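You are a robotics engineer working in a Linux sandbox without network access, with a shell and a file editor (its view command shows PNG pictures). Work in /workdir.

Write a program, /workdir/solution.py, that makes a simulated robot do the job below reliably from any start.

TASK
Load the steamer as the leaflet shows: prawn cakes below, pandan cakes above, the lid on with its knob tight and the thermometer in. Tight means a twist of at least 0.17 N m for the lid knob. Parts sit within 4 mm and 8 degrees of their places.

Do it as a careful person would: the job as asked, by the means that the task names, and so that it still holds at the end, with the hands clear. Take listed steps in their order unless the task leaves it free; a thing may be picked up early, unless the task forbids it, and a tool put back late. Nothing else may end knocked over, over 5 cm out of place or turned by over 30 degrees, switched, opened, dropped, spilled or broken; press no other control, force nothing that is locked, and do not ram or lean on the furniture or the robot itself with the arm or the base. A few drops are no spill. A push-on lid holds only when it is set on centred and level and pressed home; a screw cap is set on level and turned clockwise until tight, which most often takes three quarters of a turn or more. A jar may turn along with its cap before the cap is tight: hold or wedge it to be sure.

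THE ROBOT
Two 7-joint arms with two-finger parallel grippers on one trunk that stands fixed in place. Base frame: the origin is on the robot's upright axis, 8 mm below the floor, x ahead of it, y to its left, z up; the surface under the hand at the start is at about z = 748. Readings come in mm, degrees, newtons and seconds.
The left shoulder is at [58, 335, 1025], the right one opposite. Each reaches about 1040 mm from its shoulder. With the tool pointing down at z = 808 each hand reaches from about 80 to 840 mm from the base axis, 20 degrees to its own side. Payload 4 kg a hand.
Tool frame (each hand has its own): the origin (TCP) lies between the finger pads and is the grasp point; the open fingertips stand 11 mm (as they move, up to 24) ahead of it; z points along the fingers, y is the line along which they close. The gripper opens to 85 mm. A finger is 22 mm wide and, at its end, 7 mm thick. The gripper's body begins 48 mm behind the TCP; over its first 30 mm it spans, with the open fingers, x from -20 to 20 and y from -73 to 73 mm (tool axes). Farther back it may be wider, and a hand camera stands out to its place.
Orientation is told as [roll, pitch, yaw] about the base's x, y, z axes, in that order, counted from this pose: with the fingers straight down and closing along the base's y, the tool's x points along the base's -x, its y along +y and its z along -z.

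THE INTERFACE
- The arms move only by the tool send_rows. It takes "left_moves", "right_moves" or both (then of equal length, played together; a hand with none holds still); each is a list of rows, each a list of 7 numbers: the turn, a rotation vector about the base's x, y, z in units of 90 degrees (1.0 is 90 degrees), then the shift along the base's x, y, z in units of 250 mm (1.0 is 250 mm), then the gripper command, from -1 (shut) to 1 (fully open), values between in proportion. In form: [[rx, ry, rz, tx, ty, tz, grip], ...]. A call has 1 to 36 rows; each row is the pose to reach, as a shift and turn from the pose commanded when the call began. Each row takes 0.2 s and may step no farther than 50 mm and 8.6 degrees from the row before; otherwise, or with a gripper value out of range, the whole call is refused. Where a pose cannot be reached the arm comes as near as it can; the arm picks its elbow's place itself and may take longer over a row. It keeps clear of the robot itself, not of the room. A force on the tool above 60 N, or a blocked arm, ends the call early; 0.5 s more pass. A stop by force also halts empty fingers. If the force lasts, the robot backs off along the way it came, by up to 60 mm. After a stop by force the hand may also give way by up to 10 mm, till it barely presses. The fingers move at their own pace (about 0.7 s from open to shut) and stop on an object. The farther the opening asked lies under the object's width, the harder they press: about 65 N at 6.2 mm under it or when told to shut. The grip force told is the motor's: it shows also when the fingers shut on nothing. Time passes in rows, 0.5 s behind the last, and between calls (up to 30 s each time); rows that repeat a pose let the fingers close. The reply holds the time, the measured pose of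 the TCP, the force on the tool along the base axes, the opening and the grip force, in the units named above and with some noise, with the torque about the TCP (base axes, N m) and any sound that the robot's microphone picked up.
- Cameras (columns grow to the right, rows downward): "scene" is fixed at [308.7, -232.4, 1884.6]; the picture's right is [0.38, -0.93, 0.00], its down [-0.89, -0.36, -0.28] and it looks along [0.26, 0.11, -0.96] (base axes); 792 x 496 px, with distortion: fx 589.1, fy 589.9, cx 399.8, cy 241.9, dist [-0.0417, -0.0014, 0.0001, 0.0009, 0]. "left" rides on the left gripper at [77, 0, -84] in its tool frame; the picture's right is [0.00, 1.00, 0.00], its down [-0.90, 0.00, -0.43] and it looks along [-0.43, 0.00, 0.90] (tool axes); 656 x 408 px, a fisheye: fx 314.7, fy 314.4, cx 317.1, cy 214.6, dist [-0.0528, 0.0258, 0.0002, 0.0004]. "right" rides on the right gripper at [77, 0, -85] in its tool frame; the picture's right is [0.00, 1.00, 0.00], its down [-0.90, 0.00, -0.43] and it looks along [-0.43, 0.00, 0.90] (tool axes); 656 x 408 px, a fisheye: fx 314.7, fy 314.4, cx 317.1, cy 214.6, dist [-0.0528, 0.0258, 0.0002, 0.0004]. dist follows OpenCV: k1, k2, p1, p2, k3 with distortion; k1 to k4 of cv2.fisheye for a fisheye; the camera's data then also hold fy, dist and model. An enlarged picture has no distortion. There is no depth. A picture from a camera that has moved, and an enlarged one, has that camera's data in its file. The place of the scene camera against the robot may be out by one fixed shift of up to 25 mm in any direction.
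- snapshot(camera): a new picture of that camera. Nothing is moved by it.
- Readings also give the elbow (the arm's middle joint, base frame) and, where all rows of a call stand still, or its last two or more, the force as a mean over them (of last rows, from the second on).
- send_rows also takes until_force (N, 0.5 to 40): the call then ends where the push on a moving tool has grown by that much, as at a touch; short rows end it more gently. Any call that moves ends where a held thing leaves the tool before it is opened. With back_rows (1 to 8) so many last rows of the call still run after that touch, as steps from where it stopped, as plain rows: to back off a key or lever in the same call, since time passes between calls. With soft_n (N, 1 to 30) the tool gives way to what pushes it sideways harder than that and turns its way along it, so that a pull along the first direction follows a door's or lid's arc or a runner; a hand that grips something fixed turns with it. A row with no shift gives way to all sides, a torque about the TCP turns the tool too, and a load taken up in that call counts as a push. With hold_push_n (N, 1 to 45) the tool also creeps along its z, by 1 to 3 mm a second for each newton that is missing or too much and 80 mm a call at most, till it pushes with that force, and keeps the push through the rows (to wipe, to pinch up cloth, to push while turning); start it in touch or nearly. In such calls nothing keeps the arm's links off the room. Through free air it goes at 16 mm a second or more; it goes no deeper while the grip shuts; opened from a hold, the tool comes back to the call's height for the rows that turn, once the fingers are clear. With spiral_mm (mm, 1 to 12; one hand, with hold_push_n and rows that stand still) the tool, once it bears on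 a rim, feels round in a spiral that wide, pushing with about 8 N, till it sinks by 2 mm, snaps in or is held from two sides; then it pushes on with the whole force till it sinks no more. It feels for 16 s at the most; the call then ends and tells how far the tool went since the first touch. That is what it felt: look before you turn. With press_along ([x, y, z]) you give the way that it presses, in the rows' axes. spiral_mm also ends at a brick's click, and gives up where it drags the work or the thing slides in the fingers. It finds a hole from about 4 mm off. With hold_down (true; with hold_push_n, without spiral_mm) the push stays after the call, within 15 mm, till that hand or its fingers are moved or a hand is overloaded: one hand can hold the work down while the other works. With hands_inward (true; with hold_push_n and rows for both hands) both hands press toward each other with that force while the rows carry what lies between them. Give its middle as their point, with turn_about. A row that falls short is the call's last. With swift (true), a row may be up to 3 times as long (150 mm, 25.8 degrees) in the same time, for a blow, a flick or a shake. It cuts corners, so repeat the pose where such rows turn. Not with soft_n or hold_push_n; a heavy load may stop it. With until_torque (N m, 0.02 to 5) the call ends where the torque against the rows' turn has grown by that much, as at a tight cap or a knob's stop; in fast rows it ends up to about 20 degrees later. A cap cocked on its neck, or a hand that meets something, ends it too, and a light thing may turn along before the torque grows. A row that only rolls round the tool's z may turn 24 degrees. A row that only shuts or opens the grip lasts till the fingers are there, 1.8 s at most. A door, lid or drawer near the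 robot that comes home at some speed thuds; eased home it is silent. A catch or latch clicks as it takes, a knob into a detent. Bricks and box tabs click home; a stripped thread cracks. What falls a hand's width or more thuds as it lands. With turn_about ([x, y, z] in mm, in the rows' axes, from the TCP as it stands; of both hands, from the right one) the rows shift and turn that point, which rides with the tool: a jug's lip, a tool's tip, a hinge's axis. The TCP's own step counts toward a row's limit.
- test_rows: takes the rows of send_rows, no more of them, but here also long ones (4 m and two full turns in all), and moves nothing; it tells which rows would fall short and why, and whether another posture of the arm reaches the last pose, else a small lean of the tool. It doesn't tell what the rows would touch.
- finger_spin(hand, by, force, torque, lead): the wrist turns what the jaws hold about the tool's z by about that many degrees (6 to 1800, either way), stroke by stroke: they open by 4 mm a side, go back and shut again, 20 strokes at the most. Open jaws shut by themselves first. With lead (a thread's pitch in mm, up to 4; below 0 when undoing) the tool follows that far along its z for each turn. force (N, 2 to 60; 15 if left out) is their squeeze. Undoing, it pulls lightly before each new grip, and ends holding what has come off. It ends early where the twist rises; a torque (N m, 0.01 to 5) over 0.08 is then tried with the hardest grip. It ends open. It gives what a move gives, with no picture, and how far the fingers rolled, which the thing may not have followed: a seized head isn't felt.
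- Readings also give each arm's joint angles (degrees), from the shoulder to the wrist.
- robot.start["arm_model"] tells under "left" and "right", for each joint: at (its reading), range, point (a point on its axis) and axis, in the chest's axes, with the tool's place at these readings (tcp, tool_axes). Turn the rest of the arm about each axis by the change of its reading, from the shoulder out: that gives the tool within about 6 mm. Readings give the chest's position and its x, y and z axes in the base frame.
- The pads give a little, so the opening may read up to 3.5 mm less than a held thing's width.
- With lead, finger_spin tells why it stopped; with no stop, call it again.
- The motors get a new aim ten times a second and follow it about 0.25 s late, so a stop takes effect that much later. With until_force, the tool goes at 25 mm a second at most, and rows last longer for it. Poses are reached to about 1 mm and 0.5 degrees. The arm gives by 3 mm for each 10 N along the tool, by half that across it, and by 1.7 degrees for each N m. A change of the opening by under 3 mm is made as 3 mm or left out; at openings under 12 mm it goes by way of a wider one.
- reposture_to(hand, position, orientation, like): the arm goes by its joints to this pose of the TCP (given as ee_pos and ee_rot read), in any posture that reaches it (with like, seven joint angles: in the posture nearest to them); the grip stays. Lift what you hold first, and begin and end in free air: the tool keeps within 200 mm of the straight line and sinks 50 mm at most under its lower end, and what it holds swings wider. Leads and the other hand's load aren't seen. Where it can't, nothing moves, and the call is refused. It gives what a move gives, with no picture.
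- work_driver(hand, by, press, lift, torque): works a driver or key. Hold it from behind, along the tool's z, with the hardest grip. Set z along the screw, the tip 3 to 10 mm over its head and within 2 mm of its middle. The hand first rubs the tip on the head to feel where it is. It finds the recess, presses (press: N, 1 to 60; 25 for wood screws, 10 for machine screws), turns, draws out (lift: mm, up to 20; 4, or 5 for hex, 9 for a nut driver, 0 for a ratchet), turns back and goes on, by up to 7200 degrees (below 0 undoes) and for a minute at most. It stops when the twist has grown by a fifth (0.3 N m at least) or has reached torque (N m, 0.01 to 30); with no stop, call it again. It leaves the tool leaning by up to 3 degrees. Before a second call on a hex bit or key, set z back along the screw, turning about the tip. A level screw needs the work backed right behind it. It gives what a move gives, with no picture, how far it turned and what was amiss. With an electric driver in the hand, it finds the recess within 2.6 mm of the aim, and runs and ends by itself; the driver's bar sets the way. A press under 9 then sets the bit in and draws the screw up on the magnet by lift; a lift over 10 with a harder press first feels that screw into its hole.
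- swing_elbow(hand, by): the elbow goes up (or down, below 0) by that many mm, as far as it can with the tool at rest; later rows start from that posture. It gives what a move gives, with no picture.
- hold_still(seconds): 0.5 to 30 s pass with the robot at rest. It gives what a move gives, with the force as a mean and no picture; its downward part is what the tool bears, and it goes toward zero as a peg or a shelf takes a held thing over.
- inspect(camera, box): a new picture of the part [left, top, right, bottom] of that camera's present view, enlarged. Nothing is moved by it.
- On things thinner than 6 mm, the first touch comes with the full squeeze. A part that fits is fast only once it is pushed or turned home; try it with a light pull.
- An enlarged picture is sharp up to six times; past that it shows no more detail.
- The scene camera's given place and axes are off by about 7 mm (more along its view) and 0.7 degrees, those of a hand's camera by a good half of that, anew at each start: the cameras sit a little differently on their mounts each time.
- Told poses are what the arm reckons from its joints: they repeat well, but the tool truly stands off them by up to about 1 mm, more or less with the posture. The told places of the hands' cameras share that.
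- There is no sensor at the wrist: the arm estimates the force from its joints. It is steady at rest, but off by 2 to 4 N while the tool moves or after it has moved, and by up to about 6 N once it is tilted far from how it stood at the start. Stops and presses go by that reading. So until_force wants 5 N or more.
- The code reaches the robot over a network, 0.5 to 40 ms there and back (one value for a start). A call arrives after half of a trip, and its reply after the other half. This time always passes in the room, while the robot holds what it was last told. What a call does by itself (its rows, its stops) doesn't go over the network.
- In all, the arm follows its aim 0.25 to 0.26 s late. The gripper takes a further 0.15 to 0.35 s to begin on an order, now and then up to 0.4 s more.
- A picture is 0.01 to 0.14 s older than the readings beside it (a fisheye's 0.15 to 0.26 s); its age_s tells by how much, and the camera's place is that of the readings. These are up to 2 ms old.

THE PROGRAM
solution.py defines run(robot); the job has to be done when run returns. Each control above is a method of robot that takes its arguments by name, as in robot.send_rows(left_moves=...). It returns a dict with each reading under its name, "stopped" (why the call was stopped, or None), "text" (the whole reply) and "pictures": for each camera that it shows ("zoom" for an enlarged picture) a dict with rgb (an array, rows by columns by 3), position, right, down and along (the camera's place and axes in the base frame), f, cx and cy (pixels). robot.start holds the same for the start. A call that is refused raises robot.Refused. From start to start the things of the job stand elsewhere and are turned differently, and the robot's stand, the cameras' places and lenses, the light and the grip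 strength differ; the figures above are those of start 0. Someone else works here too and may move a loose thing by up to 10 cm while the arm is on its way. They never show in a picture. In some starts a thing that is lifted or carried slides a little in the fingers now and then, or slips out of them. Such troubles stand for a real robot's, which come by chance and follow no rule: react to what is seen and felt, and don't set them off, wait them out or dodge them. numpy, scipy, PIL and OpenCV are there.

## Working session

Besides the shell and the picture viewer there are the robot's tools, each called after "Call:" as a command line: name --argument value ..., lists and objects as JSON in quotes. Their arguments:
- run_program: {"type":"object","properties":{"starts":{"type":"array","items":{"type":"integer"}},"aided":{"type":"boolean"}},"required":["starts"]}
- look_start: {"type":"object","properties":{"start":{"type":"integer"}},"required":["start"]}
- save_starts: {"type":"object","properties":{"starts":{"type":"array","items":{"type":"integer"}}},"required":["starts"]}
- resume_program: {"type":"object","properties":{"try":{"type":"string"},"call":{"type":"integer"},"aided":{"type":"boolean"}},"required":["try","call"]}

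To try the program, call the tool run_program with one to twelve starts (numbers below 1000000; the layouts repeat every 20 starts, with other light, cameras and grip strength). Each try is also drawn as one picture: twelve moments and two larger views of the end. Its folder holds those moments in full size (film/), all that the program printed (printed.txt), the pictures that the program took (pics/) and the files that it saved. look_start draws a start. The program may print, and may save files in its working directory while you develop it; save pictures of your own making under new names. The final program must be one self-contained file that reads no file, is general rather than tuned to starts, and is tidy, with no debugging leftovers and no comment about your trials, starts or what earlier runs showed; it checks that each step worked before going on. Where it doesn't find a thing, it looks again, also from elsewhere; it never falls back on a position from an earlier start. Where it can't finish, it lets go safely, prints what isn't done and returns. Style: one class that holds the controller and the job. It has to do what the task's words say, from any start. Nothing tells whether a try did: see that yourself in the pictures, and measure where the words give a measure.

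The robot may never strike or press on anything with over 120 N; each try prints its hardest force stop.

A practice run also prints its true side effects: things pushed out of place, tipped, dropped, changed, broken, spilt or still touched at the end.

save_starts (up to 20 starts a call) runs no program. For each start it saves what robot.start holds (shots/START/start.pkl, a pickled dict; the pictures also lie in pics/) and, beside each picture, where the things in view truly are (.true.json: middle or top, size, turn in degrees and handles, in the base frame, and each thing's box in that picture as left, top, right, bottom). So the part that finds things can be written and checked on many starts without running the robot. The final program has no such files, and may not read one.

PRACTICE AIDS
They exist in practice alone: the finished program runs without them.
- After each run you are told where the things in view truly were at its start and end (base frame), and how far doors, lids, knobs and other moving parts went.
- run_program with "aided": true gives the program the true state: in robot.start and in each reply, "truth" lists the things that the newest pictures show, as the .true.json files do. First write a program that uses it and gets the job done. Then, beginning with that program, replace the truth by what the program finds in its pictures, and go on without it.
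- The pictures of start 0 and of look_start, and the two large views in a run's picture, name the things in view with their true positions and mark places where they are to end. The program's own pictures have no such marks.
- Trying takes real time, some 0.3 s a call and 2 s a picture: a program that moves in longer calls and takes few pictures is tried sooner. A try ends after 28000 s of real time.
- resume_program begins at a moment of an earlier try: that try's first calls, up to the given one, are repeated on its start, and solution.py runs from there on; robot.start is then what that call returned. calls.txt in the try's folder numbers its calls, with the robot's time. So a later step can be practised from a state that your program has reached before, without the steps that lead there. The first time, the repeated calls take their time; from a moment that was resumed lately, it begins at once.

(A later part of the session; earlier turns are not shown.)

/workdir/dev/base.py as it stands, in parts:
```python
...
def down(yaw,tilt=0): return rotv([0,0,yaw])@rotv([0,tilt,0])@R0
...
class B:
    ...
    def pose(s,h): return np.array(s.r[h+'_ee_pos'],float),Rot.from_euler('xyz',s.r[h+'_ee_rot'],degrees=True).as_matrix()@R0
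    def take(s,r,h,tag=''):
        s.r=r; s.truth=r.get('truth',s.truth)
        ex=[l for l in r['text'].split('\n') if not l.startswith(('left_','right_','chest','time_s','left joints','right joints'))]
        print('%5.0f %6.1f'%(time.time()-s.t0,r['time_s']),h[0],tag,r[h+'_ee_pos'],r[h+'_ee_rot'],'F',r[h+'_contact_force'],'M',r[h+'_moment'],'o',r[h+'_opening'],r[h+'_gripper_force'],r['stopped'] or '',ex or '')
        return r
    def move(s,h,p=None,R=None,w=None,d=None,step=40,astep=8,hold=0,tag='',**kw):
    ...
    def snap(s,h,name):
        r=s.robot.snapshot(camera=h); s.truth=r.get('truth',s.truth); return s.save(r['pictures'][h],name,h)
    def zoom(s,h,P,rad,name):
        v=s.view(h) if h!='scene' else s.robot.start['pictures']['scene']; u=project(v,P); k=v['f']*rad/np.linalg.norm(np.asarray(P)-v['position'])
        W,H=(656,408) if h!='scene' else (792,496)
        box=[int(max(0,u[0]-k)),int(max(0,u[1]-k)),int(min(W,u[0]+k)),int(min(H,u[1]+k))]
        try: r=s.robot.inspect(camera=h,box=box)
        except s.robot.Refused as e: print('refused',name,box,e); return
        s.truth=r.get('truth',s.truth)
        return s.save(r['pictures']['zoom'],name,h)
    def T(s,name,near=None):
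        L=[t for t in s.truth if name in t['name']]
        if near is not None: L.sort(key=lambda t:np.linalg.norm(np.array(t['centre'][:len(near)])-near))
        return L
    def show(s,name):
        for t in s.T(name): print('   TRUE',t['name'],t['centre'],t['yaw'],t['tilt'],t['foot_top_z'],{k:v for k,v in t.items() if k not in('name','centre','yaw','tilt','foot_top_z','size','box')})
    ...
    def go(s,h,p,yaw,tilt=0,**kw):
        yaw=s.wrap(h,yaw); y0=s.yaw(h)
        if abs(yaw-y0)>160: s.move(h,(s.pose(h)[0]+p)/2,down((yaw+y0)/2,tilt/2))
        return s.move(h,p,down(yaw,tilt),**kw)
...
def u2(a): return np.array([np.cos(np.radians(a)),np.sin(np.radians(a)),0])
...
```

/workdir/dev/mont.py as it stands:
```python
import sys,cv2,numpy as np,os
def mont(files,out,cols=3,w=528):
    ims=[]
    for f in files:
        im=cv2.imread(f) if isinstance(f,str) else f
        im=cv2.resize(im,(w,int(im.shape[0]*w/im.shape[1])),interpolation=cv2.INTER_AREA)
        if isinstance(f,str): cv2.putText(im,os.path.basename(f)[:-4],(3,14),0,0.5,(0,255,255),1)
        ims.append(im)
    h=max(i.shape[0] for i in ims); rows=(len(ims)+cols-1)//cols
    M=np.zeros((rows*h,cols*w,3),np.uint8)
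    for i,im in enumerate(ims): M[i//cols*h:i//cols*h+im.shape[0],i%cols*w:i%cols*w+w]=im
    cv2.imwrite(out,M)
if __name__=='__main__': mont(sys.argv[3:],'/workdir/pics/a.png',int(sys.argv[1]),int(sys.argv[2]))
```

```bash
cd /workdir/runs/011*; head -10 printed.txt | cut -c1-200; tail -n +11 printed.txt | sed 's/.*\] \[.*, \(.*\)\] F/\1 F/' | paste - - | cut -c1-220; python3 ../../dev/mont.py 2 700 s.png l.png
```

```text
    3  424.4 r  [565.4, -28.7, 913.2] [0.0, -0.1, 66.0] F [-2.1, 0.2, 1.8] M [0.13, -0.62, 0.12] o 34.3 87.2  
    6  425.7 r  [565.0, -29.0, 912.6] [0.0, 0.0, 66.0] F [-1.4, -0.8, 0.9] M [0.17, -0.12, 0.0] o 48.0 0.1  
    9  430.8 r  [565.4, -29.6, 912.4] [0.2, 0.0, -69.0] F [-1.2, -2.0, 1.5] M [0.28, -0.16, -0.11] o 48.0 0.0  
   11  434.2 l  [565.3, 167.0, 945.1] [-0.3, -49.8, -89.6] F [-2.0, -1.5, 1.0] M [0.15, -0.04, 0.37] o 85.2 0.0  
   12  436.2 l  [564.8, 46.8, 897.0] [0.0, -49.9, -90.1] F [-2.9, -1.5, -1.1] M [-0.03, -0.13, 0.41] o 13.7 0.3  
[-5.6, 45.9, -17.6, 92.4, -51.6, 50.1, -59.2]
   15  438.0 l  [565.1, 47.0, 890.4] [-0.1, -50.0, -90.0] F [-1.8, -2.4, 1.0] M [0.2, -0.11, 0.37] o 13.7 0.0 stopped in row 6 (left hand): the force on the tool changed by as much as was asked; the c
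   19  439.1 l  [565.4, 46.7, 890.1] [0.6, -50.5, -90.6] F [-3.8, -1.0, 16.4] M [-0.04, -0.07, 0.47] o 13.7 0.4  
     rel 23.0 [565.0, -30.0, 868.0] -26.0 [565.0, -30.0, 894.0] [-3.8, -1.0, 16.4]
   25  440.6 r  [565.2, -29.0, 913.2] [0.1, 0.0, -69.3] F [-3.1, -1.4, -1.7] M [0.3, -0.16, 0.02] o 34.3 93.5  
-73.9 F [-1.2, 0.0, 2.2] M [0.02, -0.26, 0.22] o 34.3 93.4  	     rel 19.0 [566.0, -30.0, 868.0] -26.0 [566.0, -30.0, 894.0] [-3.0, -1.6, 16.4]
-78.4 F [-3.1, -1.8, 2.2] M [0.41, -0.38, 0.37] o 34.3 93.5  	     rel 16.0 [564.0, -30.0, 868.0] -28.0 [564.0, -30.0, 894.0] [-1.0, -0.8, 16.4]
-83.6 F [-5.9, -0.5, 3.4] M [-0.09, -0.3, 0.34] o 34.3 93.5  	     rel 16.0 [563.0, -29.0, 868.0] -33.0 [563.0, -29.0, 894.0] [0.1, -0.6, 16.3]
-87.9 F [-6.7, -0.4, 3.7] M [0.25, -0.16, 0.65] o 34.3 93.3  	     rel 16.0 [562.0, -29.0, 868.0] -37.0 [562.0, -29.0, 894.0] [3.1, -1.9, 15.1]
-92.6 F [-6.6, -1.3, 4.3] M [0.5, -0.28, 0.71] o 34.3 93.5  	     rel 16.0 [562.0, -29.0, 868.0] -42.0 [562.0, -29.0, 894.0] [5.2, -3.3, 14.7]
-97.7 F [-7.7, 0.1, 5.6] M [0.17, -0.41, 0.74] o 34.3 93.7  	     rel 16.0 [561.0, -28.0, 868.0] -47.0 [561.0, -28.0, 894.0] [4.8, -3.6, 15.1]
-102.8 F [-9.7, 0.0, 4.0] M [0.28, -0.67, 0.6] o 34.3 93.8  	     rel 16.0 [561.0, -28.0, 868.0] -52.0 [561.0, -28.0, 894.0] [3.8, -4.2, 14.7]
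-107.7 F [-9.0, 0.2, 3.2] M [0.25, -0.47, 0.7] o 34.3 93.6  	     rel 16.0 [560.0, -28.0, 868.0] -56.0 [560.0, -28.0, 894.0] [4.0, -3.0, 15.8]
-112.7 F [-9.0, -1.8, 1.0] M [0.56, -0.67, 0.47] o 34.3 93.3  	     rel 16.0 [560.0, -28.0, 868.0] -61.0 [560.0, -28.0, 894.0] [3.7, -3.7, 14.7]
-118.0 F [-8.9, 0.6, 2.0] M [0.22, -0.26, 0.51] o 34.3 93.7  	     rel 16.0 [560.0, -28.0, 868.0] -66.0 [560.0, -28.0, 894.0] [4.8, -4.6, 13.5]
-122.8 F [-9.6, 1.5, 3.6] M [-0.05, -0.5, 0.65] o 34.3 93.5  	     rel 16.0 [560.0, -28.0, 868.0] -71.0 [560.0, -28.0, 894.0] [4.6, -3.2, 14.5]
-127.6 F [-5.8, -0.7, 0.7] M [0.49, 0.08, 0.6] o 34.3 93.9  	     rel 16.0 [559.0, -27.0, 868.0] -75.0 [559.0, -27.0, 894.0] [4.5, -4.2, 12.8]
-132.8 F [-7.5, 1.2, 2.0] M [0.14, -0.09, 0.67] o 34.3 93.8  	     rel 16.0 [560.0, -27.0, 868.0] -80.0 [560.0, -27.0, 894.0] [4.7, -3.1, 15.6]
-137.8 F [-8.3, 0.8, 2.6] M [0.11, -0.36, 0.72] o 34.3 93.3  	     rel 16.0 [560.0, -28.0, 868.0] -85.0 [560.0, -28.0, 894.0] [4.3, -3.1, 15.2]
-142.7 F [-9.5, -2.1, 5.9] M [0.54, -0.27, 0.49] o 34.3 93.5  	     rel 16.0 [559.0, -27.0, 868.0] -90.0 [559.0, -27.0, 894.0] [5.0, -2.1, 16.7]
-147.7 F [-9.7, -1.4, 3.6] M [0.63, -0.46, 0.86] o 34.3 94.0  	     rel 16.0 [559.0, -27.0, 868.0] -95.0 [559.0, -27.0, 894.0] [5.1, -1.5, 16.6]
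-152.7 F [-8.5, 0.3, 4.4] M [0.1, -0.2, 0.7] o 34.3 93.8  	     rel 16.0 [559.0, -27.0, 868.0] -100.0 [559.0, -27.0, 894.0] [6.6, -4.0, 14.9]
-157.5 F [-7.2, -1.6, 3.5] M [0.48, -0.17, 0.77] o 34.3 94.0  	     rel 16.0 [559.0, -27.0, 868.0] -104.0 [559.0, -27.0, 894.0] [5.7, -4.8, 14.2]
-162.8 F [-8.3, 0.7, 3.2] M [0.11, -0.27, 0.73] o 34.3 93.4  	     rel 15.0 [559.0, -27.0, 868.0] -109.0 [559.0, -27.0, 894.0] [5.7, -4.7, 14.3]
-167.7 F [-9.9, -0.3, 3.7] M [0.18, -0.25, 0.6] o 34.3 93.6  	     rel 16.0 [559.0, -26.0, 868.0] -114.0 [559.0, -26.0, 894.0] [6.0, -4.0, 14.3]
-172.6 F [-10.1, 1.4, 2.4] M [0.17, -0.32, 0.85] o 34.3 93.3  	     rel 16.0 [558.0, -26.0, 868.0] -119.0 [558.0, -26.0, 894.0] [6.2, -4.0, 14.0]
-177.4 F [-9.9, -0.1, 3.9] M [0.39, -0.43, 0.65] o 34.3 94.1  	     rel 16.0 [558.0, -26.0, 868.0] -124.0 [558.0, -26.0, 894.0] [6.8, -5.0, 13.6]
177.0 F [-7.6, -0.3, 1.8] M [0.27, -0.12, 0.5] o 34.3 93.5  	     rel 16.0 [559.0, -27.0, 868.0] -129.0 [559.0, -27.0, 894.0] [4.8, -4.1, 14.9]
172.5 F [-10.5, 0.1, 0.7] M [0.54, -0.34, 0.82] o 34.3 93.7  	     rel 16.0 [558.0, -25.0, 868.0] -133.0 [558.0, -25.0, 894.0] [5.7, -4.8, 14.4]
167.5 F [-8.0, 1.9, 1.7] M [0.12, -0.04, 0.83] o 34.3 92.9  	     rel 16.0 [558.0, -25.0, 868.0] -138.0 [558.0, -25.0, 894.0] [6.5, -4.3, 14.3]
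162.4 F [-11.0, 0.5, 4.1] M [0.38, -0.26, 0.83] o 34.3 93.4  	     rel 16.0 [558.0, -25.0, 868.0] -143.0 [558.0, -25.0, 894.0] [6.5, -5.2, 13.9]
157.5 F [-10.5, 0.7, 2.8] M [0.07, -0.38, 0.75] o 34.1 93.4  	     rel 16.0 [558.0, -24.0, 868.0] -148.0 [558.0, -24.0, 894.0] [6.5, -5.4, 13.9]
152.2 F [-9.1, 1.6, 1.4] M [0.06, -0.17, 0.53] o 34.1 93.6  	     rel 16.0 [558.0, -25.0, 868.0] -153.0 [558.0, -25.0, 894.0] [6.9, -5.4, 13.9]
147.3 F [-8.3, 1.6, 4.2] M [0.21, -0.05, 0.75] o 34.1 93.7  	     rel 16.0 [558.0, -25.0, 868.0] -158.0 [558.0, -25.0, 894.0] [7.3, -5.3, 14.0]
142.5 F [-10.3, 0.7, 4.4] M [0.32, -0.25, 0.73] o 34.1 93.7  	     rel 16.0 [558.0, -24.0, 868.0] -163.0 [558.0, -24.0, 894.0] [6.7, -4.6, 14.2]
```

View /workdir/pics/a.png

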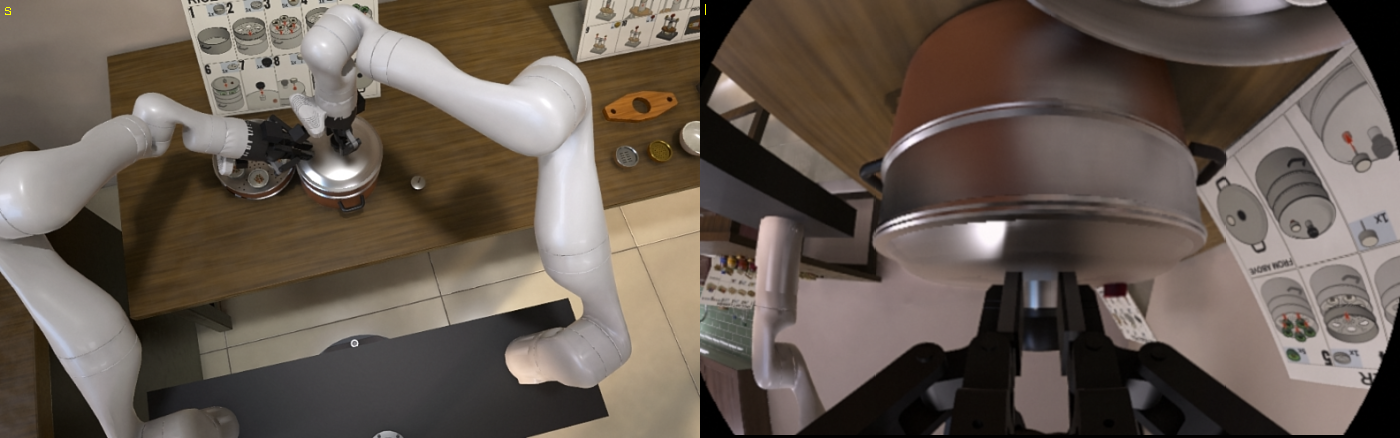

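```bash
cd /workdir; cat > dev/e6.py <<'EOF'
def run(robot):
    b=B(robot); h='right'; b.g[h]=-1; z0=736.3
    def sh(): b.show('therm')
    def rel(d=(0,0,0),n=1,hold=0,w=None,tag='',h='right',**kw):
        if w is not None: b.g[h]=w/42.5-1
        rows=[[0,0,0,*(np.array(d)*(i+1)/n/250),b.g[h]] for i in range(n)]
        return b.take(robot.send_rows(**{h+'_moves':rows+rows[-1:]*hold},**kw),h,tag)
    rel(Z*6,2); rel(w=48); rel(Z*80,3)
    c=np.array([496,-205,z0]); b.go(h,c+Z*250,-90,45,w=24)
    R=down(-90,45); p=c+Z*27-R@[0,0,19]
    b.move(h,p+Z*50,R); b.move(h,p,R,step=10); rel(w=0); sh(); rel(Z*50,3); sh(); b.snap(h,'a')
    s=np.array([600,-300,z0]); R=down(-90,-45); p=s+[0,21,17]-R@[0,0,19]
    b.move(h,p+Z*60,R); b.move(h,p+Z*6,R,step=15); sh(); rel(-Z*10,10,until_force=5); sh(); b.snap('scene','b'); rel(w=20); sh(); rel(Z*90,4); sh()
    R=down(-90,56); p=s+Z*17-R@[-2,0,14]
    b.move(h,p+Z*70,R,w=55); sh(); b.zoom(h,s+Z*17,50,'c'); b.move(h,p,R,step=15); rel(w=28); sh(); rel(Z*200,6); sh(); P,R=b.pose(h); b.zoom(h,P+R@[5,0,20],40,'d')
    l=b.T('steamer lid')[0]; g=np.array([*l['centre'][:2],842.3+32])+56*u2(l['yaw'])
    R=down(-270,-34); p=g+Z*36-R@[-2,0,14]; b.go(h,p+Z*50,-270,-34); sh(); b.move(h,p+Z*4,R,hold=2); sh(); print(g);  P,R=b.pose(h); b.zoom(h,P+R@[10,0,30],45,'e')
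    for i in range(6):
        rel(-Z*6,3,until_force=15); sh()
    P,R=b.pose(h); b.zoom(h,P+R@[10,0,30],45,'f')
    rel(w=48); sh(); rel(Z*60,3); b.go(h,g+Z*60,-180,0,w=14); b.zoom(h,g+Z*10,40,'g'); rel(-Z*30,15,until_force=6); sh()
    for i in range(3):
        rel(-Z*5,2); sh()
    rel(Z*80,3,w=85); sh(); b.zoom(h,g+Z*10,50,'h'); b.show('lid')
EOF
cat dev/base.py dev/e6.py > solution.py
```

```text
(no output)
```

Call:
resume_program --try "runs/010_start4" --call 248 --aided true

```text
start 4: the program crashed; ended at 455 s after 22 calls; force stops 0; side effects: none; picture: runs/012_start4/film.png
truly, at the start (base frame, mm): steamer pot middle [565.0, -29.0, 774.0], turned -85.0 degrees; steamer tier middle [619.0, 203.0, 759.0], turned -89.0 degrees; prawn rice cake middle [545.0, 348.0, 749.0], turned 143.0 degrees; prawn rice cake middle [389.0, 277.0, 749.0], turned 83.0 degrees; prawn rice cake middle [431.0, 384.0, 749.0], turned 76.0 degrees; prawn rice cake middle [462.0, 304.0, 749.0], turned -83.0 degrees; prawn rice cake middle [662.0, 376.0, 749.0], turned 111.0 degrees; steamer tier middle [626.0, -254.0, 759.0], turned -87.0 degrees; pandan rice cake middle [392.0, 143.0, 749.0], turned -56.0 degrees; pandan rice cake middle [379.0, 11.0, 749.0], turned 103.0 degrees; pandan rice cake middle [460.0, 223.0, 749.0], turned -88.0 degrees; pandan rice cake middle [384.0, -138.0, 749.0], turned 106.0 degrees; pandan rice cake middle [405.0, -233.0, 749.0], turned -103.0 degrees; steamer lid middle [485.0, -501.0, 762.0], turned 176.0 degrees; thermometer middle [496.0, -205.0, 757.0], turned -65.0 degrees; lid knob middle [643.0, -396.0, 748.0], turned -69.0 degrees
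truly, at the end (base frame, mm): 
 779.0] {}
   TRUE thermometer rest [644.0, -465.0, 758.0] -89.0 90 [736.0, 780.0] {}
   14  439.1 r  [496.0, -219.2, 826.2] [0.2, 44.9, -89.8] F [-0.5, -0.9, 0.3] M [0.16, -0.17, -0.14] o 3.6 89.1  
   TRUE thermometer [496.0, -206.0, 807.0] -64.0 180 [786.0, 828.0] {}
   TRUE thermometer rest [644.0, -465.0, 758.0] -89.0 90 [736.0, 780.0] {}
   19  442.8 r  [599.2, -265.1, 826.9] [0.0, -45.0, -90.1] F [-3.0, -0.6, 1.2] M [0.51, -0.33, 0.23] o 3.6 88.6  
   25  444.1 r  [606.3, -261.7, 790.7] [0.2, -38.2, -89.8] F [1.3, -3.1, 26.6] M [4.13, 1.07, -0.29] o 3.6 88.8  
   TRUE thermometer [607.0, -279.0, 775.0] -14.0 97 [750.0, 800.0] {}
   TRUE thermometer rest [644.0, -465.0, 758.0] -89.0 90 [736.0, 780.0] {}
   27  444.8 r  [605.9, -262.7, 789.9] [0.1, -38.2, -89.9] F [-2.0, 2.0, -1.5] M [-0.2, -0.22, 0.04] o 3.6 89.2 stopped in row 1 (right hand): the force on the tool changed by as much as was asked; the commanded pose now lies on the row's line, as far along as the tool got ["stopped in row 1 (right hand): the force on the tool changed by as much as was asked; the commanded pose now lies on the row's line, as far along as the tool got"]
   TRUE thermometer [606.0, -280.0, 774.0] -14.0 97 [749.0, 799.0] {}
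   TRUE thermometer rest [644.0, -465.0, 758.0] -89.0 90 [736.0, 780.0] {}
   29  446.0 r  [605.9, -262.0, 789.8] [0.1, -38.2, -89.9] F [-0.3, 0.2, 0.5] M [0.23, 0.06, -0.17] o 19.9 0.0  
   30  447.4 r  [605.9, -262.4, 880.3] [0.2, -38.1, -89.9] F [-0.2, -0.5, -0.9] M [0.15, 0.08, -0.01] o 19.9 0.1  
   32  450.4 r  [600.4, -309.7, 833.6] [0.1, 55.9, -89.7] F [-0.9, -2.1, 3.4] M [0.04, -0.24, -0.02] o 54.7 0.0  
   34  452.0 r  [600.1, -310.7, 761.4] [-0.4, 56.1, -90.2] F [0.2, -1.7, 2.9] M [-0.1, -0.19, 0.02] o 54.7 0.1  
   34  453.1 r  [600.3, -310.3, 762.7] [-0.3, 56.1, -90.0] F [-0.6, -0.5, 3.0] M [0.32, -0.25, -0.08] o 28.1 0.9  
   TRUE thermometer [600.0, -317.0, 757.0] -105.0 180 [736.0, 778.0] {}
   36  455.0 r  [599.7, -310.9, 961.7] [-0.5, 56.0, -90.2] F [-1.4, -2.2, 0.7] M [0.14, -0.25, -0.14] o 28.1 0.1  
Traceback (most recent call last):
  File "solution.py", line 94, in run
    l=b.T('steamer lid')[0]; g=np.array([*l['centre'][:2],842.3+32])+56*u2(l['yaw'])
      ~~~~~~~~~~~~~~~~~~^^^
IndexError: list index out of range
```

```bash
cd /workdir/runs/012*; tail -n +7 printed.txt | sed 's/ M \[[^]]*\]//; s/TRUE thermometer//; s/\.0\([], ]\)/\1/g; s/,//g' | cut -c1-170 | head -42; python3 ../../dev/mont.py 4 400 ?.png
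```

```text
   12  436.4 r  [496.1 -218.8 776.1] [-0.4 44.7 -90.3] F [1 -0.5 3.9] o 24 0  
   13  437.9 r  [496.3 -218.7 776.5] [0.2 44.9 -89.7] F [-1 -2.2 2] o 3.6 89.1  
    [497 -205 758] -64 180 [736 779] {}
    rest [644 -465 758] -89 90 [736 780] {}
   14  439.1 r  [496 -219.2 826.2] [0.2 44.9 -89.8] F [-0.5 -0.9 0.3] o 3.6 89.1  
    [496 -206 807] -64 180 [786 828] {}
    rest [644 -465 758] -89 90 [736 780] {}
   19  442.8 r  [599.2 -265.1 826.9] [0 -45 -90.1] F [-3 -0.6 1.2] o 3.6 88.6  
   25  444.1 r  [606.3 -261.7 790.7] [0.2 -38.2 -89.8] F [1.3 -3.1 26.6] o 3.6 88.8  
    [607 -279 775] -14 97 [750 800] {}
    rest [644 -465 758] -89 90 [736 780] {}
   27  444.8 r  [605.9 -262.7 789.9] [0.1 -38.2 -89.9] F [-2 2 -1.5] o 3.6 89.2 stopped in row 1 (right hand): the force on the tool changed by as much as was asked; the 
    [606 -280 774] -14 97 [749 799] {}
    rest [644 -465 758] -89 90 [736 780] {}
   29  446 r  [605.9 -262 789.8] [0.1 -38.2 -89.9] F [-0.3 0.2 0.5] o 19.9 0  
   30  447.4 r  [605.9 -262.4 880.3] [0.2 -38.1 -89.9] F [-0.2 -0.5 -0.9] o 19.9 0.1  
   32  450.4 r  [600.4 -309.7 833.6] [0.1 55.9 -89.7] F [-0.9 -2.1 3.4] o 54.7 0  
   34  452 r  [600.1 -310.7 761.4] [-0.4 56.1 -90.2] F [0.2 -1.7 2.9] o 54.7 0.1  
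   34  453.1 r  [600.3 -310.3 762.7] [-0.3 56.1 -90] F [-0.6 -0.5 3] o 28.1 0.9  
    [600 -317 757] -105 180 [736 778] {}
   36  455 r  [599.7 -310.9 961.7] [-0.5 56 -90.2] F [-1.4 -2.2 0.7] o 28.1 0.1  
Traceback (most recent call last):
  File "solution.py" line 94 in run
    l=b.T('steamer lid')[0]; g=np.array([*l['centre'][:2]842.3+32])+56*u2(l['yaw'])
      ~~~~~~~~~~~~~~~~~~^^^
IndexError: list index out of range
```

View /workdir/pics/a.png

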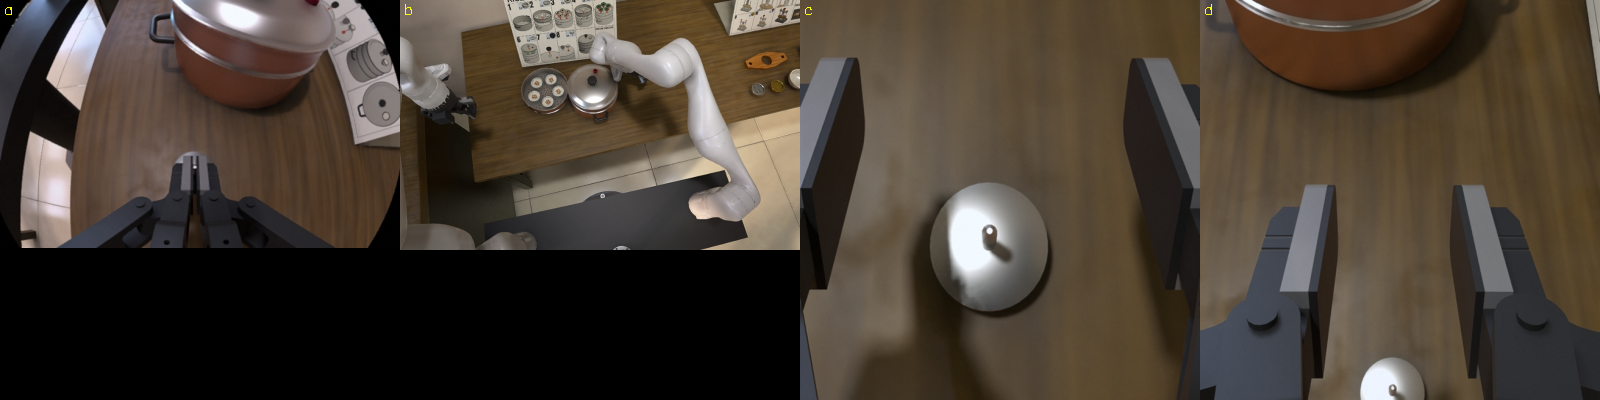

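```bash
cd /workdir && ls && ls dev runs shots | head -80 && cat dev/base.py
```

```text
dev
pics
runs
shots
solution.py
start0
dev:
base.py
cal0.py
cal0_left.npy
cal0_right.npy
cal1.py
e1.py
e2.py
e3.py
e4.py
e5.py
e6.py
mont.py
ov.py
prof.py

runs:
002_start1
003_start0
004_start0
005_start0
006_start4
007_start4
008_start4
009_start4
010_start4
011_start4
012_start4

shots:
0
1
10
11
12
13
14
15
16
17
18
19
2
3
4
5
6
7
8
9
import pickle, time
import numpy as np, cv2
from scipy.spatial.transform import Rotation as Rot
R0=np.diag([-1.,1.,-1.])
def rotv(v): return Rot.from_rotvec(np.radians(np.asarray(v,float))).as_matrix()
def down(yaw,tilt=0): return rotv([0,0,yaw])@rotv([0,tilt,0])@R0
def project(pic,P):
    P=np.asarray(P,float); d=P-pic['position']
    x,y,z=d@pic['right'],d@pic['down'],d@pic['along']
    m=pic.get('model')
    if m=='fisheye':
        r=np.hypot(x,y)+1e-9; t=np.arctan2(r,z); k=pic['dist']
        s=t*(1+k[0]*t**2+k[1]*t**4+k[2]*t**6+k[3]*t**8)/r; a,b=x*s,y*s
    else:
        a,b=x/z,y/z
        if m=='radial':
            k1,k2,p1,p2,k3=pic['dist']; r2=a*a+b*b; s=1+k1*r2+k2*r2**2+k3*r2**3
            a,b=a*s+2*p1*a*b+p2*(r2+2*a*a),b*s+p1*(r2+2*b*b)+2*p2*a*b
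    return np.stack([pic['cx']+pic['f']*a,pic['cy']+pic.get('fy',pic['f'])*b],-1)
class B:
    def __init__(s,robot):
        s.robot=robot; s.r=robot.start; s.truth=robot.start.get('truth'); s.g={h:1.0 for h in('left','right')}; s.t0=time.time(); s.cam={}
        for h in s.g:
            if h in s.r['pictures']:
                pic=s.r['pictures'][h]; p,R=s.pose(h)
                s.cam[h]=dict(pic,position=R.T@(pic['position']-p),**{k:R.T@pic[k] for k in('right','down','along')})
            else: s.cam[h]=dict(position=np.array([77,0,-84.]),right=np.array([0,1.,0]),down=np.array([-.902,0,-.431]),along=np.array([-.431,0,.902]),f=314.7,cx=322,cy=208,dist=[-.05,.025,0,0],model='fisheye')
    def pose(s,h): return np.array(s.r[h+'_ee_pos'],float),Rot.from_euler('xyz',s.r[h+'_ee_rot'],degrees=True).as_matrix()@R0
    def take(s,r,h,tag=''):
        s.r=r; s.truth=r.get('truth',s.truth)
        ex=[l for l in r['text'].split('\n') if not l.startswith(('left_','right_','chest','time_s','left joints','right joints'))]
        print('%5.0f %6.1f'%(time.time()-s.t0,r['time_s']),h[0],tag,r[h+'_ee_pos'],r[h+'_ee_rot'],'F',r[h+'_contact_force'],'M',r[h+'_moment'],'o',r[h+'_opening'],r[h+'_gripper_force'],r['stopped'] or '',ex or '')
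        return r
    def move(s,h,p=None,R=None,w=None,d=None,step=40,astep=8,hold=0,tag='',**kw):
        p0,Ra=s.pose(h)
        if d is not None: p=p0+d
        dp=np.zeros(3) if p is None else np.asarray(p,float)-p0
        rv=np.zeros(3) if R is None else np.degrees(Rot.from_matrix(R@Ra.T).as_rotvec())
        if w is not None: s.g[h]=float(np.clip(w/42.5-1,-1,1))
        n=int(max(1,np.ceil(np.linalg.norm(dp)/step),np.ceil(np.linalg.norm(rv)/astep))); n=min(n,36-hold)
        rows=[[*(rv*(i+1)/n/90),*(dp*(i+1)/n/250),s.g[h]] for i in range(n)]
        rows=[[float(x) for x in r] for r in rows+[rows[-1]]*hold]
        return s.take(s.robot.send_rows(**{h+'_moves':rows},**kw),h,tag)
    def view(s,h):
        p,R=s.pose(h); c=s.cam[h]
        return dict(c,position=p+R@c['position'],**{k:R@c[k] for k in('right','down','along')})
    def save(s,pic,name,h=None):
        cv2.imwrite(name+'.png',pic['rgb'][...,::-1]); pickle.dump(dict(pic,poses={k:s.pose(k) for k in s.g},hand=h,truth=s.truth),open(name+'.pkl','wb')); return pic
    def snap(s,h,name):
        r=s.robot.snapshot(camera=h); s.truth=r.get('truth',s.truth); return s.save(r['pictures'][h],name,h)
    def zoom(s,h,P,rad,name):
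        v=s.view(h) if h!='scene' else s.robot.start['pictures']['scene']; u=project(v,P); k=v['f']*rad/np.linalg.norm(np.asarray(P)-v['position'])
        W,H=(656,408) if h!='scene' else (792,496)
        box=[int(max(0,u[0]-k)),int(max(0,u[1]-k)),int(min(W,u[0]+k)),int(min(H,u[1]+k))]
        try: r=s.robot.inspect(camera=h,box=box)
        except s.robot.Refused as e: print('refused',name,box,e); return
        s.truth=r.get('truth',s.truth)
        return s.save(r['pictures']['zoom'],name,h)
    def T(s,name,near=None):
        L=[t for t in s.truth if name in t['name']]
        if near is not None: L.sort(key=lambda t:np.linalg.norm(np.array(t['centre'][:len(near)])-near))
        return L
    def show(s,name):
        for t in s.T(name): print('   TRUE',t['name'],t['centre'],t['yaw'],t['tilt'],t['foot_top_z'],{k:v for k,v in t.items() if k not in('name','centre','yaw','tilt','foot_top_z','size','box')})
    def yaw(s,h):
        y=s.pose(h)[1][:,1]; a=np.degrees(np.arctan2(y[1],y[0]))-90
        return s.wrap(h,a)
    def wrap(s,h,a): return (a+20)%360-20 if h=='left' else (a+340)%360-340
    def go(s,h,p,yaw,tilt=0,**kw):
        yaw=s.wrap(h,yaw); y0=s.yaw(h)
        if abs(yaw-y0)>160: s.move(h,(s.pose(h)[0]+p)/2,down((yaw+y0)/2,tilt/2))
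        return s.move(h,p,down(yaw,tilt),**kw)
    def fine(s,h,p,R=None):
        for i in range(3):
            if np.linalg.norm(s.pose(h)[0]-p)<0.3: break
            s.move(h,p,R,hold=1,tag='fine')
def u2(a): return np.array([np.cos(np.radians(a)),np.sin(np.radians(a)),0])
Z=np.array([0,0,1.])
```

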